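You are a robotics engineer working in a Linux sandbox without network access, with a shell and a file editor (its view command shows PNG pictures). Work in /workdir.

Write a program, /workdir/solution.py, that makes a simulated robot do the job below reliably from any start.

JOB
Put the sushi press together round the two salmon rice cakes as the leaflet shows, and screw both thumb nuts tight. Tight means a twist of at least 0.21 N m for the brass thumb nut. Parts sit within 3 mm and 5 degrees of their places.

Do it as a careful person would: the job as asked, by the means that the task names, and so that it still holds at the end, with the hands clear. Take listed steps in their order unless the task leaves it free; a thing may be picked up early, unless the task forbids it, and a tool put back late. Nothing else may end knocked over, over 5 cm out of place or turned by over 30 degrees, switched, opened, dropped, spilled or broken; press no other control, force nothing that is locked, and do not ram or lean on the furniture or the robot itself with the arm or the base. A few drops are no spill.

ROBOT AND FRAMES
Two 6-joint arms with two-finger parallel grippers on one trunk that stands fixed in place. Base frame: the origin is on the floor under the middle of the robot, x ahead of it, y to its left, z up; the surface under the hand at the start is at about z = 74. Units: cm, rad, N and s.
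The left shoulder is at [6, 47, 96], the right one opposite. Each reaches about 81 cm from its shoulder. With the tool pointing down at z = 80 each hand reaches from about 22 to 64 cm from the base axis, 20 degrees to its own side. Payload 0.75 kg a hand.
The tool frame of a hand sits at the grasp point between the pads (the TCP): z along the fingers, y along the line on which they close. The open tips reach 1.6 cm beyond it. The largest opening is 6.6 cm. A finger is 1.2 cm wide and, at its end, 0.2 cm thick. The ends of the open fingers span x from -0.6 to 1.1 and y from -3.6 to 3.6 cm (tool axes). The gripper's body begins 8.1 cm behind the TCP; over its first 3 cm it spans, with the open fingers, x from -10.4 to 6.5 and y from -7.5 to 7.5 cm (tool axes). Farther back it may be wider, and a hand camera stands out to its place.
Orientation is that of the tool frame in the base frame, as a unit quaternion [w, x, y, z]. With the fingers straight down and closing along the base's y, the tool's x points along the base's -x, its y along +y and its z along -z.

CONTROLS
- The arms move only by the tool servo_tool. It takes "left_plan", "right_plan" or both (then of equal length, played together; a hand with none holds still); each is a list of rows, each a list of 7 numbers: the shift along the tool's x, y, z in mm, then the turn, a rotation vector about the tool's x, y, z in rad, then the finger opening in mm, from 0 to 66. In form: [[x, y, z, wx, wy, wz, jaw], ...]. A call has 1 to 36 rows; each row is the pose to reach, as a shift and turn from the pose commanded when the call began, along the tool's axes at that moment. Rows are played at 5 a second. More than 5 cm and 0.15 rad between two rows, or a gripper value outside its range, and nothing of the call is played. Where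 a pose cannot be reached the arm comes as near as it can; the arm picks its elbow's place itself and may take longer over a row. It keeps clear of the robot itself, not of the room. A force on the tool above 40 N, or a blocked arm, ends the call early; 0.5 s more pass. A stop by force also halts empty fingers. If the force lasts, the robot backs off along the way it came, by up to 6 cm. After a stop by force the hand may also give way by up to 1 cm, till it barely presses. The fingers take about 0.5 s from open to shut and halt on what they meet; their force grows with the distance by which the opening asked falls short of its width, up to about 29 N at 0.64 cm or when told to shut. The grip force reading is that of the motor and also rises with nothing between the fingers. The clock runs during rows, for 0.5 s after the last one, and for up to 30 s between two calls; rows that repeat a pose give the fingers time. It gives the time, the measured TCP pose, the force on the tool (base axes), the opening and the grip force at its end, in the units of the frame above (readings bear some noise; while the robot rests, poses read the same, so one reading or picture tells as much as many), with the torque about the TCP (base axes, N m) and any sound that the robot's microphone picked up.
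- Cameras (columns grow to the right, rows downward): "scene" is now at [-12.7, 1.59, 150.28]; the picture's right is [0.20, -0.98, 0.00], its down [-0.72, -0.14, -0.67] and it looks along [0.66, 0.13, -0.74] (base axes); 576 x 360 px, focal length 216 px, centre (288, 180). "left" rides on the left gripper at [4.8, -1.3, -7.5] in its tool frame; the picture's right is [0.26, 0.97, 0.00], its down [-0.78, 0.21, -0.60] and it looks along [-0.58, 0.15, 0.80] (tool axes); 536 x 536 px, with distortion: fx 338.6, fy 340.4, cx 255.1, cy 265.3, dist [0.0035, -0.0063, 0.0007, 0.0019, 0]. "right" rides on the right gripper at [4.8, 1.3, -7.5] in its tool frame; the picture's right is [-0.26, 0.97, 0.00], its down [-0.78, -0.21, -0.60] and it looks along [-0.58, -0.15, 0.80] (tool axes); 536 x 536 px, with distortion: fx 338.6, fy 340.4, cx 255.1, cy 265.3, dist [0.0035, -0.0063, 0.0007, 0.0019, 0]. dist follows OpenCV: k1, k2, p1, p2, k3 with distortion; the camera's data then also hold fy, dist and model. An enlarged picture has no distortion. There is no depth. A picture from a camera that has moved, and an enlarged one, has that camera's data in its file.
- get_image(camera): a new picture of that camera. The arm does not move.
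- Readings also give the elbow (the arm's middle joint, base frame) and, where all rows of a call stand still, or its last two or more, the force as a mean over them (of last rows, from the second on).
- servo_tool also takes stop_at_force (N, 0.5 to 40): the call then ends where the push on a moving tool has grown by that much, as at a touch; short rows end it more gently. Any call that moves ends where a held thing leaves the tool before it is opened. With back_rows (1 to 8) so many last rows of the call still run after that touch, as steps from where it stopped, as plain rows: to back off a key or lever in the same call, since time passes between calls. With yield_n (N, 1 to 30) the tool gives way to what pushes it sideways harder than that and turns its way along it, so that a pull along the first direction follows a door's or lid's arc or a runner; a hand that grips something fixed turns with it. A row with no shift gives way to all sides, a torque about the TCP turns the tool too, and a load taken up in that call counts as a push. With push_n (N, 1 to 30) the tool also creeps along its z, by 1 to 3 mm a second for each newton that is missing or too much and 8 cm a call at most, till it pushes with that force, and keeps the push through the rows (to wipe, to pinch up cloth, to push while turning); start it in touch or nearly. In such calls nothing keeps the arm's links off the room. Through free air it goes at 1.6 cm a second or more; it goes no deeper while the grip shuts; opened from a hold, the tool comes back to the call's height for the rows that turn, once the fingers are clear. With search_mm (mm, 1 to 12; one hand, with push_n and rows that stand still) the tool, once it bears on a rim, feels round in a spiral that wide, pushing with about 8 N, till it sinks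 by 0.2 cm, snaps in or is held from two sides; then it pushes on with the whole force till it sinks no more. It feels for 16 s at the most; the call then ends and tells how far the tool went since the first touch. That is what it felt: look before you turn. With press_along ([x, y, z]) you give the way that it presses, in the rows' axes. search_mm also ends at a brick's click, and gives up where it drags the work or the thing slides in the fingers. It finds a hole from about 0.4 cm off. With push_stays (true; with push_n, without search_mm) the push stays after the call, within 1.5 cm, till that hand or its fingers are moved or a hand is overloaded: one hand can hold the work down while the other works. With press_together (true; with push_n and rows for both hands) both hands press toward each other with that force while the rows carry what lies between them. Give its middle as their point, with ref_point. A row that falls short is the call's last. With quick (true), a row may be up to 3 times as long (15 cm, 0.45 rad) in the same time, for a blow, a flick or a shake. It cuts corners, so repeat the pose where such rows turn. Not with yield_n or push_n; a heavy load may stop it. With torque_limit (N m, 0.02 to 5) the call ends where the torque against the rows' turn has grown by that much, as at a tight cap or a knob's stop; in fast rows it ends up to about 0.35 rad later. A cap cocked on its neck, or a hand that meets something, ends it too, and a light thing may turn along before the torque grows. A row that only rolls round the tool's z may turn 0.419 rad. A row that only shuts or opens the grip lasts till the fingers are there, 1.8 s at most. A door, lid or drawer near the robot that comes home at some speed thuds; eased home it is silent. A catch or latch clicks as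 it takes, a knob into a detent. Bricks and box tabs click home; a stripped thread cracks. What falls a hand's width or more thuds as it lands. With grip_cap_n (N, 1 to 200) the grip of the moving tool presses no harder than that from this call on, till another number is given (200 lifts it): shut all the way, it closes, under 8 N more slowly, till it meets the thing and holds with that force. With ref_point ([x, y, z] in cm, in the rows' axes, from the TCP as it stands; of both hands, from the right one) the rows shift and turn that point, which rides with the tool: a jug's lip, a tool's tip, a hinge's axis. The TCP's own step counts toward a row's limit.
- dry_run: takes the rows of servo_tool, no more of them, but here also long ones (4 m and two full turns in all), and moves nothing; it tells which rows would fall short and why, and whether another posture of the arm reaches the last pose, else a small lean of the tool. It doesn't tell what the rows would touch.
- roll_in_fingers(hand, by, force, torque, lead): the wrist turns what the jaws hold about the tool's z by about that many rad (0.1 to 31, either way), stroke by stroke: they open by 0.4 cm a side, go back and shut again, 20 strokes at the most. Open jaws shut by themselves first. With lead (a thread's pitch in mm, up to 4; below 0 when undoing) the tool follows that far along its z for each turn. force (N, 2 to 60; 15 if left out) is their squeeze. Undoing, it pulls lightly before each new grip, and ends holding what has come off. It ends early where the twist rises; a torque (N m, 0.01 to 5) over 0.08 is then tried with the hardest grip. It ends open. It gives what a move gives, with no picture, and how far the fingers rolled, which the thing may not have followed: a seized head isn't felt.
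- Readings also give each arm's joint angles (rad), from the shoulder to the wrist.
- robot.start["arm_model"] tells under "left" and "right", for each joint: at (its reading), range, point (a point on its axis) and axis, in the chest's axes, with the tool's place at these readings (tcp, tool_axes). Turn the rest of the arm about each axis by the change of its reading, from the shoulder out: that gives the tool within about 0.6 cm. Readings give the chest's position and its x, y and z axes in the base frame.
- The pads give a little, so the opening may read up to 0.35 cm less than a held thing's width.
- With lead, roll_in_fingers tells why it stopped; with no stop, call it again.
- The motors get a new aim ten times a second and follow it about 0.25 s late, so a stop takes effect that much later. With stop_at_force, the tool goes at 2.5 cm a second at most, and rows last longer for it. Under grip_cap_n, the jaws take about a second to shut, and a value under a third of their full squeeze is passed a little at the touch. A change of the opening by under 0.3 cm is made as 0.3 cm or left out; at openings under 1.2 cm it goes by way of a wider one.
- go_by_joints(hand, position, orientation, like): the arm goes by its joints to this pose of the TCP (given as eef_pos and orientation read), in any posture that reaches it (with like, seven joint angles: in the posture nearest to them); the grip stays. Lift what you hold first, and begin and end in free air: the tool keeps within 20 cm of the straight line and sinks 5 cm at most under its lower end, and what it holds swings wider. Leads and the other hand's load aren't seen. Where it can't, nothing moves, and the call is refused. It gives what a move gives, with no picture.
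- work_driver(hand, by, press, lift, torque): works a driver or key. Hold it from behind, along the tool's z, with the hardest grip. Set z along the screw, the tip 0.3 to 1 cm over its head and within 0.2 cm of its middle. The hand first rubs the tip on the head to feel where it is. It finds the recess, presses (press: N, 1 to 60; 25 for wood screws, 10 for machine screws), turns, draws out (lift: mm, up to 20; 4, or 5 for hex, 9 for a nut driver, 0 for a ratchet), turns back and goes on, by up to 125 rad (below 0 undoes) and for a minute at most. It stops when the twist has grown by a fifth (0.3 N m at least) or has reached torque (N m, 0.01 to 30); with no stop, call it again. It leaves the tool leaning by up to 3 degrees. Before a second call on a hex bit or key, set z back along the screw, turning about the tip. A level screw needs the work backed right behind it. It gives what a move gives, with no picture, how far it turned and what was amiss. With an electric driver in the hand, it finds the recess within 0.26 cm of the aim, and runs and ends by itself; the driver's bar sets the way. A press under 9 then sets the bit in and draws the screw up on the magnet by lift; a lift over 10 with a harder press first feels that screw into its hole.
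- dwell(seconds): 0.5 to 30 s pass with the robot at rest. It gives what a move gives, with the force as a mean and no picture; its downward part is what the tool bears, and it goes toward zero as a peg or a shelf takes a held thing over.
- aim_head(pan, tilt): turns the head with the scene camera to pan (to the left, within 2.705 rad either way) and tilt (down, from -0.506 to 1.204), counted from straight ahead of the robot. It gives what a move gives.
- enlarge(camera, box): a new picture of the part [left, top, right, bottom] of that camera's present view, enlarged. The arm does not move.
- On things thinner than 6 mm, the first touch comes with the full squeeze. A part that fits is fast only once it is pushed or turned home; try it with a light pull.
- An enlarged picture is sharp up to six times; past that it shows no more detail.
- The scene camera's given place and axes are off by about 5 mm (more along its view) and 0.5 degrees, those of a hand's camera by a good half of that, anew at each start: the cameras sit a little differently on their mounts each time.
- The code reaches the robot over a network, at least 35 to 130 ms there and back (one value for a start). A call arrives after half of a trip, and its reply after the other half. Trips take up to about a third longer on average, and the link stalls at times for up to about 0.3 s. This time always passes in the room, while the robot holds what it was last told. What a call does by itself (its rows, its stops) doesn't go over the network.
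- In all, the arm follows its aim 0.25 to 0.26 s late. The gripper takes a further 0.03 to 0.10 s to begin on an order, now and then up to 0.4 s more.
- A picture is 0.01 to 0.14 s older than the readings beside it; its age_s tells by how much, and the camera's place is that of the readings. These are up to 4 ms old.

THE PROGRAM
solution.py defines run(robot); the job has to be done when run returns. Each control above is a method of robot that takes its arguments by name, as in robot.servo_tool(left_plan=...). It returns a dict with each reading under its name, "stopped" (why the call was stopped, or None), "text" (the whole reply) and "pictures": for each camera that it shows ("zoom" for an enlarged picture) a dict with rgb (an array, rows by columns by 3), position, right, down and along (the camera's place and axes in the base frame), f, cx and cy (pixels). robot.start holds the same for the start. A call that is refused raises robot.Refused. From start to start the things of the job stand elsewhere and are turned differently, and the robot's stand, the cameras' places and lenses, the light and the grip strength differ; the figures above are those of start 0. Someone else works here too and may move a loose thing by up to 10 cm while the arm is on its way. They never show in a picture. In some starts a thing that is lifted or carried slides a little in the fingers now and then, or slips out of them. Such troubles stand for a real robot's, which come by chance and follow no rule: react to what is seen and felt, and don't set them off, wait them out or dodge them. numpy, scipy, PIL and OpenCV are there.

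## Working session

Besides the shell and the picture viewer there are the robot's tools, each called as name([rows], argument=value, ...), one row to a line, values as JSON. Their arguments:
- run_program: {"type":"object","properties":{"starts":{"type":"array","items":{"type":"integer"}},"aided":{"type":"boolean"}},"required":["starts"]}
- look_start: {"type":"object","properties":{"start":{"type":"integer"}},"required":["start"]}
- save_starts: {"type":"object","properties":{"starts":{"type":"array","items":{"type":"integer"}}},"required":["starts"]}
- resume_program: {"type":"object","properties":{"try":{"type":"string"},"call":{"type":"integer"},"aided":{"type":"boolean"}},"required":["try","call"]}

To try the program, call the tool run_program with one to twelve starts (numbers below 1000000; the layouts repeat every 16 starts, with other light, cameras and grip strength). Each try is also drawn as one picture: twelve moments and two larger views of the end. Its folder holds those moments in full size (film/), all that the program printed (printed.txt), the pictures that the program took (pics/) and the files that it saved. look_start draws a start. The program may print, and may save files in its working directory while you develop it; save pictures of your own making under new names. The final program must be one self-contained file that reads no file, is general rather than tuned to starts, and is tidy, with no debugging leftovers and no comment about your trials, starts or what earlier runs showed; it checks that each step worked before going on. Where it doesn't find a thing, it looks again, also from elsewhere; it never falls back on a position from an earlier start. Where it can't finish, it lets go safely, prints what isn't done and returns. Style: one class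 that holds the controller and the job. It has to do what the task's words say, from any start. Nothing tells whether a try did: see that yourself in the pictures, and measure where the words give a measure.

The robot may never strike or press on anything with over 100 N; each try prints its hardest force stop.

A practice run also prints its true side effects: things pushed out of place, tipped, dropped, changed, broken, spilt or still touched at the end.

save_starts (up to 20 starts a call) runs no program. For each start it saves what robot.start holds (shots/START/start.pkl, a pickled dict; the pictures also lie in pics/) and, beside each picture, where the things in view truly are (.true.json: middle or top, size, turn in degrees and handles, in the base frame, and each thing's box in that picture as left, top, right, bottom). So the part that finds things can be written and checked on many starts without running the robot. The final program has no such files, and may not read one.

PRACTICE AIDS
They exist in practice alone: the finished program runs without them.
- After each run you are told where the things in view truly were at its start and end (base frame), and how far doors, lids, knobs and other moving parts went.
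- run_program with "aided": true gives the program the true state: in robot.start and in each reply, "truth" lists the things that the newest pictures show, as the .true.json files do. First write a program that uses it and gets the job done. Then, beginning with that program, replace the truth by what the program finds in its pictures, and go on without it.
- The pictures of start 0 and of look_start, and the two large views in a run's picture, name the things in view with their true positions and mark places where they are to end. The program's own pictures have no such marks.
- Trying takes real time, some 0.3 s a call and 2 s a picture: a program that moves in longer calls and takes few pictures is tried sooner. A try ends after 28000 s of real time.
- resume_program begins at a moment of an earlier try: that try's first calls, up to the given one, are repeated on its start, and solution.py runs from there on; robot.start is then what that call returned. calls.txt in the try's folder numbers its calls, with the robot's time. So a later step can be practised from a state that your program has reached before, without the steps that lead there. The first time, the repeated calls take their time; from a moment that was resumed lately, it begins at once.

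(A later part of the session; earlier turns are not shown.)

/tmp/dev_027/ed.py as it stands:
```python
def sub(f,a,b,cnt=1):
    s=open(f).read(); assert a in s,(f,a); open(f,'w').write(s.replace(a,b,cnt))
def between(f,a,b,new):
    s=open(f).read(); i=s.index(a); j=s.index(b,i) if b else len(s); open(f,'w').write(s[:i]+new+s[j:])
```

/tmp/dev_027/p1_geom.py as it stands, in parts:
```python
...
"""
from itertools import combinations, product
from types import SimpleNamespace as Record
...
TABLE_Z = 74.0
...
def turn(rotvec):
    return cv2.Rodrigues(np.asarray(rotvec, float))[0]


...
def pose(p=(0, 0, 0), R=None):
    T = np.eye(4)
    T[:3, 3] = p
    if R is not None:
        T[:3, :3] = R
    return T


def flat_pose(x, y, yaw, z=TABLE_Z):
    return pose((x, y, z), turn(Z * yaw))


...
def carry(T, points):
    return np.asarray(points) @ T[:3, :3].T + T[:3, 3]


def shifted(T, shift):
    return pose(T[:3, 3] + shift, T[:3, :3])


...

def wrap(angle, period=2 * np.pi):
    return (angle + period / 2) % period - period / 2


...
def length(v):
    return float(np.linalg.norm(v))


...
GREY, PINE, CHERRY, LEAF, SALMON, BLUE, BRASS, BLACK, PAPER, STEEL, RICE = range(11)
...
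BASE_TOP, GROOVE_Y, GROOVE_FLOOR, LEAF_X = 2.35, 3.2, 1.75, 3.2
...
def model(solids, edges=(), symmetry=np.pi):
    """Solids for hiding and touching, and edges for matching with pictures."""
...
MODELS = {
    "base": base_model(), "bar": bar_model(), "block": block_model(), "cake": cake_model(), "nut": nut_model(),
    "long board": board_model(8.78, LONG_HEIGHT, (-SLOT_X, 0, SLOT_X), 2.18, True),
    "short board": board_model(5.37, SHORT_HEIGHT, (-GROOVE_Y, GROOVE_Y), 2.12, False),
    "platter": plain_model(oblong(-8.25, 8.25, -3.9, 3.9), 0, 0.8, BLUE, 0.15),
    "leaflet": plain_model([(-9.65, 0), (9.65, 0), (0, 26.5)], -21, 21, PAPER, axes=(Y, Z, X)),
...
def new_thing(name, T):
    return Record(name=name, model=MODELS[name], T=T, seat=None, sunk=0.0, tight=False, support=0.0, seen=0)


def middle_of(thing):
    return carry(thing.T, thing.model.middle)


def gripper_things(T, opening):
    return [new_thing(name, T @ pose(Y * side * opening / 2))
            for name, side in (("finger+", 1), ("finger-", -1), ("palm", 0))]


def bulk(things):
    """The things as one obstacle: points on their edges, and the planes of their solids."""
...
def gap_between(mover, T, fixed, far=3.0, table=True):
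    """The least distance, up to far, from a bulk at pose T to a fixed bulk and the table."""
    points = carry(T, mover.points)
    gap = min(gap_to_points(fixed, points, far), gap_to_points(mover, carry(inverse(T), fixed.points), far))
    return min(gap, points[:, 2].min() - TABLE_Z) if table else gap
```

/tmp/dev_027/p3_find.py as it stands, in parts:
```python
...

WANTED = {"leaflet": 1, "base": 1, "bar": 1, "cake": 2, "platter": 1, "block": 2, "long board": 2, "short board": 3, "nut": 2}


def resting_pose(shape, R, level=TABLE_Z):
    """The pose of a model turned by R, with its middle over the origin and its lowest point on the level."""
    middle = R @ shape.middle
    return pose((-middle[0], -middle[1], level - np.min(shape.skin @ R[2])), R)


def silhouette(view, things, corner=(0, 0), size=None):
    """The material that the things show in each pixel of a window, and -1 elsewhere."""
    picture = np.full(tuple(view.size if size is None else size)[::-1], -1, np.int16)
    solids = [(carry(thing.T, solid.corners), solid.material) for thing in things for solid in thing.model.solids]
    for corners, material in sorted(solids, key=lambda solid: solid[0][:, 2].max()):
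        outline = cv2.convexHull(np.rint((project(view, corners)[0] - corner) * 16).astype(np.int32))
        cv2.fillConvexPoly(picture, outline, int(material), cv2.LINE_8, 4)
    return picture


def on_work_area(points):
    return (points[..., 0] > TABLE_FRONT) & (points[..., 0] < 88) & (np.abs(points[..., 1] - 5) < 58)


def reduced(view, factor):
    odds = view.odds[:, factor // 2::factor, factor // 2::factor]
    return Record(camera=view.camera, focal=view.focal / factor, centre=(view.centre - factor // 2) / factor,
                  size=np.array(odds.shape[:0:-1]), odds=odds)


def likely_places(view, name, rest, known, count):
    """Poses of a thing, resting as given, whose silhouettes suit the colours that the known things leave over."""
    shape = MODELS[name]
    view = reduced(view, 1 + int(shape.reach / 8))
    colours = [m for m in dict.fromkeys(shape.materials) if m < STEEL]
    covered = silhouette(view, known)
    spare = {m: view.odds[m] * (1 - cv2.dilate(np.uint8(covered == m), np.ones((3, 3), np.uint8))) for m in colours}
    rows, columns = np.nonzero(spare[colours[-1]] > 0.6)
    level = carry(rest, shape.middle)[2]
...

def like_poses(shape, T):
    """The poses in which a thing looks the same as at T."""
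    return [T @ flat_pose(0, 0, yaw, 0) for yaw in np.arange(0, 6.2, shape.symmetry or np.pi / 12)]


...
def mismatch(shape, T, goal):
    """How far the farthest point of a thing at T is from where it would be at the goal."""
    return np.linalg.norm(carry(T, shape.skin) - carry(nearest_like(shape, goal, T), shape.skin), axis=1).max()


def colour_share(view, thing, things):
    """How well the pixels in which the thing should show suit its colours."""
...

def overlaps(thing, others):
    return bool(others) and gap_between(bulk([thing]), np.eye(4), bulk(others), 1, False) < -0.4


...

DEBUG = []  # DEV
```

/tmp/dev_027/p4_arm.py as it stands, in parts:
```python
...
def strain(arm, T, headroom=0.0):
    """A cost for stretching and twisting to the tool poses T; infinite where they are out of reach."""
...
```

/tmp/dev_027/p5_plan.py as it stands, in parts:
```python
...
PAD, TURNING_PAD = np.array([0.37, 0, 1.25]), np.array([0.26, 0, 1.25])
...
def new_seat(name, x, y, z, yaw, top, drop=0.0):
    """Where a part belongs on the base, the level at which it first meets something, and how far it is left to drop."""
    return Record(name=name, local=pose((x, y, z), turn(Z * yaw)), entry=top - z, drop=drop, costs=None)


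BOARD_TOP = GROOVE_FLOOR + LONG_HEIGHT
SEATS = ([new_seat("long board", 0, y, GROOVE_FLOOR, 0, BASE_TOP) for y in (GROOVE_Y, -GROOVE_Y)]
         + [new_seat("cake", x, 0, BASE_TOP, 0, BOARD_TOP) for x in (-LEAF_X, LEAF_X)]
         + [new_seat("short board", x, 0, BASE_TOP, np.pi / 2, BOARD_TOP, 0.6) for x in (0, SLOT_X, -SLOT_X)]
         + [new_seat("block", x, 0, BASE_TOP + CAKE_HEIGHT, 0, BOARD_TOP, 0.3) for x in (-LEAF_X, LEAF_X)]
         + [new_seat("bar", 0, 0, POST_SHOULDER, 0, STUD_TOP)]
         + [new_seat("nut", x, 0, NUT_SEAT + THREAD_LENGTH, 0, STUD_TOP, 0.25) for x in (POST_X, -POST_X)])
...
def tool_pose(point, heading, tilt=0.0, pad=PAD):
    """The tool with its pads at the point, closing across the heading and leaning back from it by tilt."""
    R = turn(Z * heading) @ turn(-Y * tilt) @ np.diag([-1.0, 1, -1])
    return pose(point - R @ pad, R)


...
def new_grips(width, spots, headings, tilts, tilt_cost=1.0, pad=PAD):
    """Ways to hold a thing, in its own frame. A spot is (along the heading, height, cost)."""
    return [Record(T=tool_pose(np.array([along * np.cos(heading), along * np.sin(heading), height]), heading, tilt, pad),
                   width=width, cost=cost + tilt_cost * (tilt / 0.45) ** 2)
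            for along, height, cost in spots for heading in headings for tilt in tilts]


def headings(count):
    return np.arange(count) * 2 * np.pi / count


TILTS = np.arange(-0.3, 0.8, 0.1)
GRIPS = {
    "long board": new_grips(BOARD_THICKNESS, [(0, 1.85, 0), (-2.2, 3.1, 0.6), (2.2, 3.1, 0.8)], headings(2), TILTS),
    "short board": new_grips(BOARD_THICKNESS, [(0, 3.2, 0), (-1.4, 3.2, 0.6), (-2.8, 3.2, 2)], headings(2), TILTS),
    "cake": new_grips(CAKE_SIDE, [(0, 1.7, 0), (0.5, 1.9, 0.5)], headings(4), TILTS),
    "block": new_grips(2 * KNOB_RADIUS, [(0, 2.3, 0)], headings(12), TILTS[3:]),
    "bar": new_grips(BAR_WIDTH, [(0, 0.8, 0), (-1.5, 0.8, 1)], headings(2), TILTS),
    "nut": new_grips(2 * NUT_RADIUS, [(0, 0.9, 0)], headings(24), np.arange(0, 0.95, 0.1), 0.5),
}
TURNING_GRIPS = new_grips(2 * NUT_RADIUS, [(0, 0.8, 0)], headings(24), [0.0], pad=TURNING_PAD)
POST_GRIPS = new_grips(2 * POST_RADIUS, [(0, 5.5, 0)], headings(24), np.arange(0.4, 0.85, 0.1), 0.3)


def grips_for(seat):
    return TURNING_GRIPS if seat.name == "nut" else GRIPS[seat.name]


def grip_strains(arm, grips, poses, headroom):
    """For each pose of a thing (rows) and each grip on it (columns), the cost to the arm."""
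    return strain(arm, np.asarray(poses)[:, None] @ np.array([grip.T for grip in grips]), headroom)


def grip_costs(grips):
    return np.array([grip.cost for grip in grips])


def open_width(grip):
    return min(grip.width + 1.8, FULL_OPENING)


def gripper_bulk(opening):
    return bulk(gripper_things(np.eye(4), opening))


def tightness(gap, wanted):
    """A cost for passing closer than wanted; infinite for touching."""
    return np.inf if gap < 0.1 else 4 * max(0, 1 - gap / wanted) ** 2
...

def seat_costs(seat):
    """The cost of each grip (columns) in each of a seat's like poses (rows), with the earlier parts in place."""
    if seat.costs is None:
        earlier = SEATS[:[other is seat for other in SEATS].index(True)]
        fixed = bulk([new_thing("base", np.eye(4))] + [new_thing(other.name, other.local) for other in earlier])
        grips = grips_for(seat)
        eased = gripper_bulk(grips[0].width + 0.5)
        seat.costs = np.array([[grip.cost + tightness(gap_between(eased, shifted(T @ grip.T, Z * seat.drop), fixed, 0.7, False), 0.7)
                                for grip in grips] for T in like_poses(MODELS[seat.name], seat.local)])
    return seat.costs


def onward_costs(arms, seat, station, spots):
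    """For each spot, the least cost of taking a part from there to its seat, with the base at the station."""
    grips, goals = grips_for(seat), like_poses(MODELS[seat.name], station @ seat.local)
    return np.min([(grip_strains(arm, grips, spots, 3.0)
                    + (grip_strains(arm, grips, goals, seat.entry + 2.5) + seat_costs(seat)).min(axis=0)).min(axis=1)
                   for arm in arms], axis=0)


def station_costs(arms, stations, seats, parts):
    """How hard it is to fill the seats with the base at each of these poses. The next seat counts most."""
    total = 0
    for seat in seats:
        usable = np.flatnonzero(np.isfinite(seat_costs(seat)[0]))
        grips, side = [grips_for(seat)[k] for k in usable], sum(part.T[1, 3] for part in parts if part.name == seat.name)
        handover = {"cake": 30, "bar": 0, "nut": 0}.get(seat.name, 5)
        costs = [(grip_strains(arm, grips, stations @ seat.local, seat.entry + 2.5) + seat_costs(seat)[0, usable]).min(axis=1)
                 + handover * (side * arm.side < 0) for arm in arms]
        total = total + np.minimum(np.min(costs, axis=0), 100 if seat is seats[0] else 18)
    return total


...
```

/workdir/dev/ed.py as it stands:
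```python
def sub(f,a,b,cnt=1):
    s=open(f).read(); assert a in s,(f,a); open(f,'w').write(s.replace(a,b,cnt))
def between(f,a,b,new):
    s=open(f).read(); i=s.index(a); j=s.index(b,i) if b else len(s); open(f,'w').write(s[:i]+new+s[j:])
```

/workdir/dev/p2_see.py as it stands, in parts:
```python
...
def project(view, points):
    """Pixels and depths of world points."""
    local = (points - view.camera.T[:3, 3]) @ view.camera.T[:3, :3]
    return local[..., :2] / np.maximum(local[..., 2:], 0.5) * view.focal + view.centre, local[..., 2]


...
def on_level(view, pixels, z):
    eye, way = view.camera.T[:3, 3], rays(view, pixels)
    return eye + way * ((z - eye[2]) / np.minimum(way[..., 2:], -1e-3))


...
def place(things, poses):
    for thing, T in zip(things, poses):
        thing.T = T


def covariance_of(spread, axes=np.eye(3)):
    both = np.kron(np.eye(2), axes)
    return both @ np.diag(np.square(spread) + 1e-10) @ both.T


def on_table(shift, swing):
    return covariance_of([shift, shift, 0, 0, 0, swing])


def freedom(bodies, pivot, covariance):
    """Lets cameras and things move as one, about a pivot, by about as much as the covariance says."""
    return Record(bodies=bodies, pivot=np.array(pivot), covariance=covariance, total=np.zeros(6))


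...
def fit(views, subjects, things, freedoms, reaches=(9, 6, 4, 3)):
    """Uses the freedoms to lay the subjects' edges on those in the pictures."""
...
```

```bash
cd /workdir/dev; python3 - <<'EOF'
from ed import *
# ---------------- p1
sub('p1_geom.py','''def wrap(angle''','''def tilt_of(T):
    return np.arccos(np.clip(T[2, 2], -1, 1))


def wrap(angle''')
sub('p1_geom.py','''from itertools import combinations, product''','''from functools import lru_cache
from itertools import combinations, product''')
# ---------------- p3
between('p3_find.py','WANTED =','def on_work_area','''WANTED = {"leaflet": 1, "base": 1, "bar": 1, "cake": 2, "platter": 1, "block": 2, "long board": 2, "short board": 3, "nut": 2}
PLATTER_TOP = 0.8
# The parts in the leaflet's order, each with the tilts (degrees about its x axis) at which it can lie still.
RESTS = {"long board": (0, 90, 180), "cake": (0, 90, 180), "short board": (0, 90, 180), "block": (0, 90, 118, 180),
         "bar": (0, 90), "nut": (0, 90, 180)}


def resting_pose(name, tilt=0, level=0.0, pitch=0):
    """The pose of a tilted thing with its middle over the origin and its lowest point this high above the table."""
    shape, R = MODELS[name], turn(Y * np.radians(pitch)) @ turn(X * np.radians(tilt))
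    middle = R @ shape.middle
    return pose((-middle[0], -middle[1], TABLE_Z + level - np.min(shape.skin @ R[2])), R)


def silhouette(view, things, corner=(0, 0), size=None):
    """The material that the things show in each pixel of a window, and -1 elsewhere."""
    picture, solids = np.full(tuple(view.size if size is None else size)[::-1], -1, np.int16), []
    for thing in things:
        nearer = thing.T[:3, 2] * np.sign((view.camera.T[:3, 3] - middle_of(thing)) @ thing.T[:3, 2])
        for solid in thing.model.solids:
            corners = carry(thing.T, solid.corners)
            solids.append((np.max(corners @ nearer), corners, solid.material))
    for _, corners, material in sorted(solids, key=lambda solid: solid[0]):
        outline = cv2.convexHull(np.rint((project(view, corners)[0] - corner) * 16).astype(np.int32))
        cv2.fillConvexPoly(picture, outline, int(material), cv2.LINE_8, 4)
    return picture


''')
between('p3_find.py','def likely_places','def like_poses','''def likely_places(view, name, rests, known, count):
    """Poses of a thing, resting in one of the given ways, whose silhouettes suit the colours that known things leave over."""
    shape, margin = MODELS[name], 200
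    view = reduced(view, 1 + int(shape.reach / 8))
    colours = [m for m in dict.fromkeys(shape.materials) if m < STEEL]
    covered = silhouette(view, known)
    spare = {m: view.odds[m] * (1 - cv2.dilate(np.uint8(covered == m), np.ones((3, 3), np.uint8))) for m in colours}
    seeds = np.argwhere(spare[colours[-1]] > 0.6)[:, ::-1]
    inner = {m: np.pad(np.maximum(spare[m], np.float32(0.4) * (covered >= 0)), margin) for m in colours}
    outer, cell, places = np.pad(sum(spare.values()), margin), max(8.0, 0.8 * shape.reach), []
    for rest in rests:
        level = carry(rest, shape.middle)[2]
        spots = on_level(view, seeds, level)
        cells, sizes = np.unique(np.rint(spots[on_work_area(spots), :2] / cell), axis=0, return_counts=True)
        yaws = np.arange(0, (shape.symmetry if abs(rest[2, 2]) > 0.99 else 2 * np.pi) + 1e-3, min(0.2, 0.9 / shape.reach))
        for x, y in cells[sizes > 8] * cell:
            centre, depth = project(view, np.array([x, y, level]))
            half, slack = (int(size * view.focal[0] / max(depth, 1)) + 4 for size in (shape.reach, 0.55 * cell))
            corner = np.rint(centre).astype(int) - half
            left, top = corner - slack + margin
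            window = np.s_[top:top + 2 * (half + slack) + 1, left:left + 2 * (half + slack) + 1]
            if min(left, top) < 0 or outer[window].shape != (2 * (half + slack) + 1,) * 2:
                continue
            for yaw in yaws:
                T = flat_pose(x, y, yaw, 0) @ rest
                drawn = silhouette(view, [new_thing(name, T)], corner, (2 * half + 1,) * 2)
                rim = np.float32(cv2.dilate(np.uint8(drawn >= 0), np.ones((7, 7), np.uint8)) & (drawn < 0))
                score = sum(cv2.matchTemplate(inner[m][window], np.float32(drawn == m), cv2.TM_CCORR) for m in colours)
                score /= max(1, np.isin(drawn, colours).sum())
                score -= 0.5 * cv2.matchTemplate(outer[window], rim, cv2.TM_CCORR) / max(1, rim.sum())
                _, best, _, at = cv2.minMaxLoc(score)
                spot = on_level(view, centre + at - slack, level)
                if best > 0.42 and on_work_area(spot):
                    places.append((best, shifted(T, spot - (x, y, level))))
    chosen, fixed = [], bulk(known) if known else None
    for _, T in sorted(places, key=lambda place: -place[0]):
        if len(chosen) < count and all(mismatch(shape, T, other) > 1.5 for other in chosen) and can_lie(name, T, fixed, 0.9):
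            chosen.append(T)
    return chosen


''')
between('p3_find.py','def overlaps','DEBUG = []','''def can_lie(name, T, fixed, slack):
    """Tells whether a thing at T would touch the table or the fixed bulk, and be inside of neither."""
    body = bulk([new_thing(name, T)])
    return abs(body.points[:, 2].min() - TABLE_Z if fixed is None else gap_between(body, np.eye(4), fixed, 1)) < slack


def find(name, rests, views, known, loosely=False):
    """The likeliest thing of this kind besides the known ones, with its .merit, or None. The first view is searched.

    With loosely, it may also lie somewhat higher, lower or more tilted than the rests say.
    """
    tried = []
    for T in likely_places(views[0], name, rests, known, min(4 * len(rests), 24)):
        thing = new_thing(name, T)
        spread = covariance_of([1, 1, 0.4, 0.15, 0.15, 0.2]) if loosely else on_table(1.0, 0.2)
        fit(views, [thing], known + [thing], [freedom([thing], middle_of(thing), spread)], (12, 8, 5, 3)[not loosely:])
        if thing.seen > 10 and can_lie(name, thing.T, bulk(known) if known else None, 0.4):
            thing.merit = thing.support * colour_share(views[0], thing, known + [thing])
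            tried.append(thing)
    DEBUG.append((name, [(round(float(t.merit), 2), round(np.degrees(tilt_of(t.T)))) for t in sorted(tried, key=lambda t: -t.merit)[:4]]))  # DEV
    return max(tried, key=lambda thing: thing.merit, default=None)


def find_fallen(name, views, known):
    """Like find, for a part that may lie in any way: on the table, or else on or against something."""
    plain = find(name, [resting_pose(name, tilt) for tilt in RESTS[name]], views, known)
    if plain is not None and plain.merit > 0.8:
        return plain
    top = max(middle_of(thing)[2] + thing.model.middle[2] for thing in known if thing.name not in ("base", "leaflet")) - TABLE_Z
    levels = [level for level in (0.4, 2.1, 3.8, 5.5, 6.7, 9.1, 11.2) if level < max(top, BASE_TOP) + 1]
    tilts = range(0, max(RESTS[name]) + 1, 30)
    pitches = (-20, 0, 20) if "board" in name else (0,)
    loose = find(name, [resting_pose(name, *way) for way in product(tilts, levels, pitches)], views, known, True)
    return loose if plain is None or (loose is not None and loose.merit > plain.merit + 0.05) else plain


''')
EOF
grep -n "WANTED\|resting_pose\|find(" p*.py t_find.py | grep -v "^p3"; cat t_find.py
```

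```text
p6_job.py:228:        for name, count in WANTED.items():
p6_job.py:231:            self.things += find(name, [resting_pose(MODELS[name], np.eye(3), level) for level in levels], views, self.things, missing)
t_find.py:13:    for name,n in WANTED.items():
t_find.py:14:        rests=[resting_pose(MODELS[name],np.eye(3),74.8 if name=='cake' else 74)]
t_find.py:15:        known+=find(name,rests,vs,known,n)
from dbg import *
from p3_find import *
import sys,time
ims=[]
for s in map(int,sys.argv[1:]):
    L=load(f'006_start{s}')
    tr=truth_things([r['truth'] for n,k,r in L if n=='get_image'][0])
    pics=[r['pictures']['zoom'] for n,k,r in L if n=='enlarge'][:4]
    cam=cam_of(pics[0]); vs=[new_view(p,cam) for p in pics]
    white=table_white(vs[0],[])
    for v in vs: v.odds=colour_odds(v.rgb,table_white(v,[],white))
    known=[]; t0=time.time(); DEBUG.clear()
    for name,n in WANTED.items():
        rests=[resting_pose(MODELS[name],np.eye(3),74.8 if name=='cake' else 74)]
        known+=find(name,rests,vs,known,n)
    fr=[freedom([cam],cam.T[:3,3],covariance_of([.6]*3+[.009]*3))]+[freedom([t],middle_of(t),on_table(1,.1)) for t in known]
    m=fit(vs,known,known,fr,(5,3,3))
    print(s,len(known),round(time.time()-t0,1),DEBUG)
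    print('  ',[(t.name[:5],round(min([mismatch(t.model,t.T,u.T) for u in tr if u.name==t.name],default=-1),1),round(t.support,2)) for t in known])
    ims.append(overlay(vs[0],None,m))
mont(ims,cols=3)
```

```bash
cd /workdir/dev; python3 - <<'EOF'
from ed import *
f='p5_plan.py'
sub(f,'''new_seat("short board", x, 0, BASE_TOP, np.pi / 2, BOARD_TOP, 0.6)''','''new_seat("short board", x, 0, BASE_TOP, np.pi / 2, BOARD_TOP, 1.25)''')
sub(f,'''new_seat("cake", x, 0, BASE_TOP, 0, BOARD_TOP)''','''new_seat("cake", x, 0, BASE_TOP, 0, BOARD_TOP, 0.15)''')
between(f,'def headings(count)','def seat_costs','''def headings(count):
    return np.arange(count) * 2 * np.pi / count


def rolling_grips(width, points, count):
    """Ways to hold a fallen thing from any side, with the fingers closing along the axis about which it is to be turned."""
    return [Record(T=flat_pose(0, 0, yaw, 0) @ tool_pose(np.array(point), np.pi / 2, tilt, PAD + 0.2 * Z), width=width, cost=0.5)
            for point in points for yaw in headings(count) for tilt in headings(64)]


TILTS = np.arange(-0.3, 0.8, 0.1)
GRIPS = {
    "long board": new_grips(BOARD_THICKNESS, [(0, 1.85, 0), (-2.2, 3.1, 0.6), (2.2, 3.1, 0.8)], headings(2), TILTS),
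    "short board": new_grips(BOARD_THICKNESS, [(0, 3.2, 0), (-1.4, 3.2, 0.6), (-2.8, 3.2, 2), (-4.8, 3.5, 7)], headings(2), TILTS),
    "cake": new_grips(CAKE_SIDE, [(0, 1.7, 0), (0.5, 1.9, 0.5)], headings(4), TILTS),
    "block": new_grips(2 * KNOB_RADIUS, [(0, 2.3, 0)], headings(12), TILTS[3:]),
    "bar": new_grips(BAR_WIDTH, [(0, 0.8, 0), (-1.5, 0.8, 1)], headings(2), TILTS),
    "nut": new_grips(2 * NUT_RADIUS, [(0, 0.9, 0)], headings(24), np.arange(0, 0.95, 0.1), 0.5),
}
ROLLING_GRIPS = {
    "long board": rolling_grips(1.72, [(7.92, 0, 3.8), (-7.92, 0, 3.8)], 2) + rolling_grips(5.1, [(3.2, 0, 3.8), (-3.2, 0, 3.8)], 2),
    "short board": rolling_grips(1.52, [(4.61, 0, 0.9), (-4.61, 0, 0.9)], 2) + rolling_grips(5.09, [(0, 0, 0.9)], 2),
    "cake": rolling_grips(CAKE_SIDE, [(0, 0, 1.6)], 4),
    "block": rolling_grips(2 * KNOB_RADIUS, [(0, 0, 2.5)], 4) + rolling_grips(5.0, [(0, 0, 0.6)], 4),
    "bar": [Record(T=pose(Z * BAR_HEIGHT / 2, turn(X * roll)) @ grip.T, width=BAR_HEIGHT, cost=grip.cost)
            for roll in (np.pi / 2, -np.pi / 2) for grip in new_grips(BAR_HEIGHT, [(0, 0.5, 0)], headings(2), TILTS)],
    "nut": rolling_grips(2 * NUT_RADIUS, [(0, 0, 0.85)], 12),
}
TURNING_GRIPS = new_grips(2 * NUT_RADIUS, [(0, 0.8, 0)], headings(24), [0.0], pad=TURNING_PAD)
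POST_GRIPS = new_grips(2 * POST_RADIUS, [(0, 5.5, 0)], headings(24), np.arange(0.4, 0.85, 0.1), 0.3)


def grips_for(seat):
    return TURNING_GRIPS if seat.name == "nut" else GRIPS[seat.name]


@lru_cache
def gripper_bulk(opening):
    return bulk(gripper_things(np.eye(4), opening))


GRIPPER_CORNERS = gripper_bulk(3.0).points[ConvexHull(gripper_bulk(3.0).points).vertices]


def tightness(gap, wanted):
    """A cost for passing closer than wanted; infinite for touching."""
    return np.where(gap < 0.1, np.inf, 4 * np.maximum(0, 1 - gap / wanted) ** 2)


def table_costs(tools):
    return tightness(np.min(tools[:, 2, :3] @ GRIPPER_CORNERS.T, axis=1) + tools[:, 2, 3] - TABLE_Z, 0.3)


def holding_costs(arm, grips, poses, headroom):
    """For each pose of a thing (rows) and each grip on it (columns), the cost to the arm."""
    poses = np.asarray(poses)
    return np.array([strain(arm, poses @ grip.T, headroom) + table_costs(poses @ grip.T)
                     for grip in grips]).reshape(len(grips), len(poses)).T


def grip_costs(grips):
    return np.array([grip.cost for grip in grips])


def best_opening(width, T, fixed, backs=(0, 1, 2.5, 4)):
    """The opening that leaves the fingers most room at T and on their way there, and that room."""
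    rooms = {opening: min(gap_between(gripper_bulk(opening), T @ pose(-Z * back), fixed, 1.0, False) for back in backs)
             for opening in np.minimum(width + np.array([1.8, 1.2, 0.8, 0.5]), FULL_OPENING)}
    return max(rooms.items(), key=lambda entry: entry[1] + 0.1 * entry[0] * (entry[1] > 0.25))


def best_way(arms, thing, goals, extra, grips, others, headroom, drop=0.0):
    """The cheapest arm, grip and goal for moving a thing, or None. extra is a cost for each goal."""
    fixed, around, best, openings = bulk(others), bulk(others + [thing]), None, {}
    for arm in arms:
        taking = holding_costs(arm, grips, [thing.T], 3.0)[0] + grip_costs(grips)
        usable = np.flatnonzero(np.isfinite(taking))
        costs = taking[usable] + holding_costs(arm, [grips[k] for k in usable], goals, headroom) + np.reshape(extra, (-1, 1))
        for index in np.argsort(costs, axis=None)[:3000]:
            g, k, cost = index // len(usable), usable[index % len(usable)], costs.flat[index]
            least = best.cost if best else np.inf
            if cost >= least:
                break
            if k not in openings:
                openings[k] = best_opening(grips[k].width, thing.T @ grips[k].T, around)
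            cost += tightness(openings[k][1], 0.9)
            if cost < least:
                eased, T = gripper_bulk(grips[k].width + 0.5), shifted(goals[g] @ grips[k].T, Z * drop)
                cost += tightness(gap_between(eased, T, fixed, 0.7, False), 0.7)
            if cost < least:
                best = Record(cost=cost, arm=arm, grip=grips[k], opening=openings[k][0], goal=goals[g], thing=thing)
    return best


def free_spots(name, tilt, others, yaws):
    """Poses on the table that leave room round a thing."""
    rest, room = resting_pose(name, tilt), 4.0
    fixed, body = bulk(others), bulk([new_thing(name, np.eye(4))])
    spots = [flat_pose(x, y, yaw, 0) @ rest for x in np.arange(28, 60, 4.0) for y in np.arange(-48, 57, 4.0) for yaw in yaws]
    return [T for T in spots if np.all(carry(T, body.points)[:, :2] > (TABLE_FRONT + 3, -46))
            and gap_between(body, T, fixed, room, False) >= room]


''')
sub(f,'''def station_costs''','''def release_tilts(name):
    """The tilts at which a part may be let go on the table. From 40 degrees, a block or the bar falls upright."""
    return RESTS[name] + (40,) * (name in ("block", "bar"))


def raising_costs(arms, name, tilt, spots):
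    """For each spot, the least cost of taking a part that lies there by a grip that can turn it toward upright."""
    raised = np.array([T for lower in release_tilts(name) if lower < tilt - 40 for T in like_poses(MODELS[name], resting_pose(name, lower))])
    grips = [grip for grip in ROLLING_GRIPS[name] if np.isfinite(table_costs(raised @ grip.T)).any()]
    return np.min([holding_costs(arm, grips, spots, 3.0).min(axis=1) for arm in arms], axis=0)


def way_to_table(arms, part, station, others, keep_clear=()):
    """The best way to a free spot from which a part can go on to its seat, or be turned further. None if there is none."""
    name, now, ends = part.name, np.degrees(tilt_of(part.T)), []
    for tilt in release_tilts(name):
        if -110 < tilt - now < 35:
            yaws = headings(12) if tilt else np.arange(0, part.model.symmetry or 0.1, np.pi / 4)
            spots = free_spots(name, tilt, others + list(keep_clear), yaws)
            onward = tilt / 6 + 0.03 * np.array([length(T[:3, 3] - part.T[:3, 3]) for T in spots])
            if tilt == 0:
                onward += onward_costs(arms, next(seat for seat in SEATS if seat.name == name), station, spots)
            elif tilt in RESTS[name]:
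                onward += raising_costs(arms, name, tilt, spots)
            ends += [(T, min(onward[i], 60)) for i in np.argsort(onward)[:300] for T in like_poses(part.model, spots[i])]
    return best_way(arms, part, *zip(*ends), GRIPS[name] + ROLLING_GRIPS[name] * int(now > 15), others, 3.0) if ends else None


def station_costs''')
s=open(f).read().replace('grip_strains','holding_costs'); open(f,'w').write(s)
EOF
grep -n "open_width\|holding_costs" p5_plan.py | head -20; cat t_plan.py; cat t_sim.py
```

```text
96:def holding_costs(arm, grips, poses, headroom):
118:        taking = holding_costs(arm, grips, [thing.T], 3.0)[0] + grip_costs(grips)
120:        costs = taking[usable] + holding_costs(arm, [grips[k] for k in usable], goals, headroom) + np.reshape(extra, (-1, 1))
161:    return np.min([(holding_costs(arm, grips, spots, 3.0)
162:                    + (holding_costs(arm, grips, goals, seat.entry + 2.5) + seat_costs(seat)).min(axis=0)).min(axis=1)
175:    return np.min([holding_costs(arm, grips, spots, 3.0).min(axis=1) for arm in arms], axis=0)
201:        costs = [(holding_costs(arm, grips, stations @ seat.local, seat.entry + 2.5) + seat_costs(seat)[0, usable]).min(axis=1)
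from dbg import *
from p6_job import *
import json,glob,time,sys
def layout(s):
    tr={}
    for f in glob.glob(f'/workdir/shots/{s}/pics/*.true.json'):
        d=json.load(open(f)); d=d if isinstance(d,list) else d['things']
        for t in d: tr[(t['name'],tuple(t['centre']))]=t
    return truth_things(list(tr.values()))
class P(SushiPressJob):
    def note(s,*a): pass
    def put_down(s,w):
        print(f'  relay {w.thing.name} {w.arm.name[0]} c={w.cost:.1f} tilt={np.degrees(np.arccos(-w.grip.T[2,2])):.0f} to',w.goal[:2,3],round(np.degrees(yaw_of(w.goal))),end=';'); w.thing.T=w.goal
    def slide_base(s,path):
        print(' SLIDE',path[-1][:2,3],round(np.degrees(yaw_of(path[-1]))),end=';')
        for t in s.riders(): t.T=path[-1]@inverse(s.base.T)@t.T
        s.base.T=path[-1]
    def fit_part(s,w,seat):
        print(f' {seat.name[:3]} {w.arm.name[0]} {w.cost:.1f}/{np.degrees(np.arccos(-w.grip.T[2,2])):.0f}',end=';'); w.thing.T=w.goal; w.thing.seat=seat
for s in map(int,sys.argv[1:] if __name__=="__main__" else []):
    t0=time.time()
    j=P(Record(start=pickle.load(open(f'/workdir/shots/{s}/start.pkl','rb')))); j.things=layout(s)
    print('\n',s,end=' ')
    try:
      for _ in range(24):
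        if j.open_seats(): j.next_step()
    except RuntimeError as e: print('FAIL',e)
    print(' time',round(time.time()-t0,1))
"""kinematic stand-in for the robot: tests planning and routes on the true layouts"""
from t_plan import layout
from p6_job import *
import pickle,sys,time,traceback
np.set_printoptions(linewidth=200,precision=1,suppress=True)
class S(SushiPressJob):
    rows=0; worst=0
    def note(s,*a): pass
    def call(s,control,**k): return {'stopped':None}
    def follow(s,arms,paths,wound=False,**k):
        s.rows+=max(map(len,paths))
        for a,p in zip(arms,paths):
            for T in p:
                q,miss=readings_for(a,T,a.q)
                if miss>0.3: print(f'MISS({a.name[0]} {miss:.1f} {q})',end=' ')
                if miss>1.5: raise RuntimeError('cannot reach')
                s.worst=max(s.worst,np.abs(q-a.q).max()); a.q=q
            a.command=tool_of(a)
            if a.load is not None: a.load.T=tool_of(a)@a.hold
    def set_jaw(s,a,o,**k):
        a.jaw=min(o,FULL_OPENING); a.width=a.jaw if o else s.expect
    def take(s,arm,thing,grip): s.expect=grip.width; super().take(arm,thing,grip)
    def slide_base(s,path):
        s.expect=1.7; T=s.base.T; super().slide_base(path); print('SLIDE',s.base.T[:2,3],end=' ')
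        for t in s.riders(): t.T=s.base.T@t.seat.local
    def look(s,*a,**k):
        for t in s.things: t.support,t.seen=1,100
    def scan(s,*a,**k): pass
    def lower(s,arm,T,*a,**k):
        s.follow([arm],[[T]]); return 0
    def screw_down(s,arm,seat,*a):
        s.lower(arm,s.aim_for(arm,s.goal_of(seat))); p=arm.load; s.let_go(arm); s.back_off(arm); p.seat=seat
    def watch_from_aside(s,arm,part,*a):
        super().watch_from_aside(arm,part,*a); T=tool_of(arm); lens=new_view(s.robot.start["pictures"][arm.name],Record(T=T@arm.mount))
        n=visible_edges(lens,[part],s.things+arm_things(s.other(arm))+arm_things(arm),1.0).outline.sum()
        print(f'{part.name[:3]}:az{np.degrees(np.arctan2(T[1,2],T[0,2])):.0f}/{np.degrees(np.arccos(-T[2,2])):.0f}/n{n}',end=' ')
for l in map(int,sys.argv[1:]):
    t0=time.time(); print('\n',l,end=' ')
    j=S(Record(start=pickle.load(open(f'/workdir/shots/{l}/start.pkl','rb')))); j.things=layout(l); j.head.T=camera_pose(j.robot.start['pictures']['scene'])
    for a in j.arms:
        a.q=joints_for(a,tool_pose(np.array([26,52*a.side,101]),0),np.array([0,-0.5,1.8,0,1.5,0]))[0]; a.command=tool_of(a)
    try:
        for _ in range(26):
            if j.open_seats(): j.survey(); j.next_step()
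        j.survey()
    except RuntimeError as e: print('FAIL',e,[f.name for f in traceback.extract_tb(e.__traceback__)][1:],len(j.open_seats()))
    print('rows',j.rows,'jump',round(j.worst,2),'time',round(time.time()-t0,1))
```

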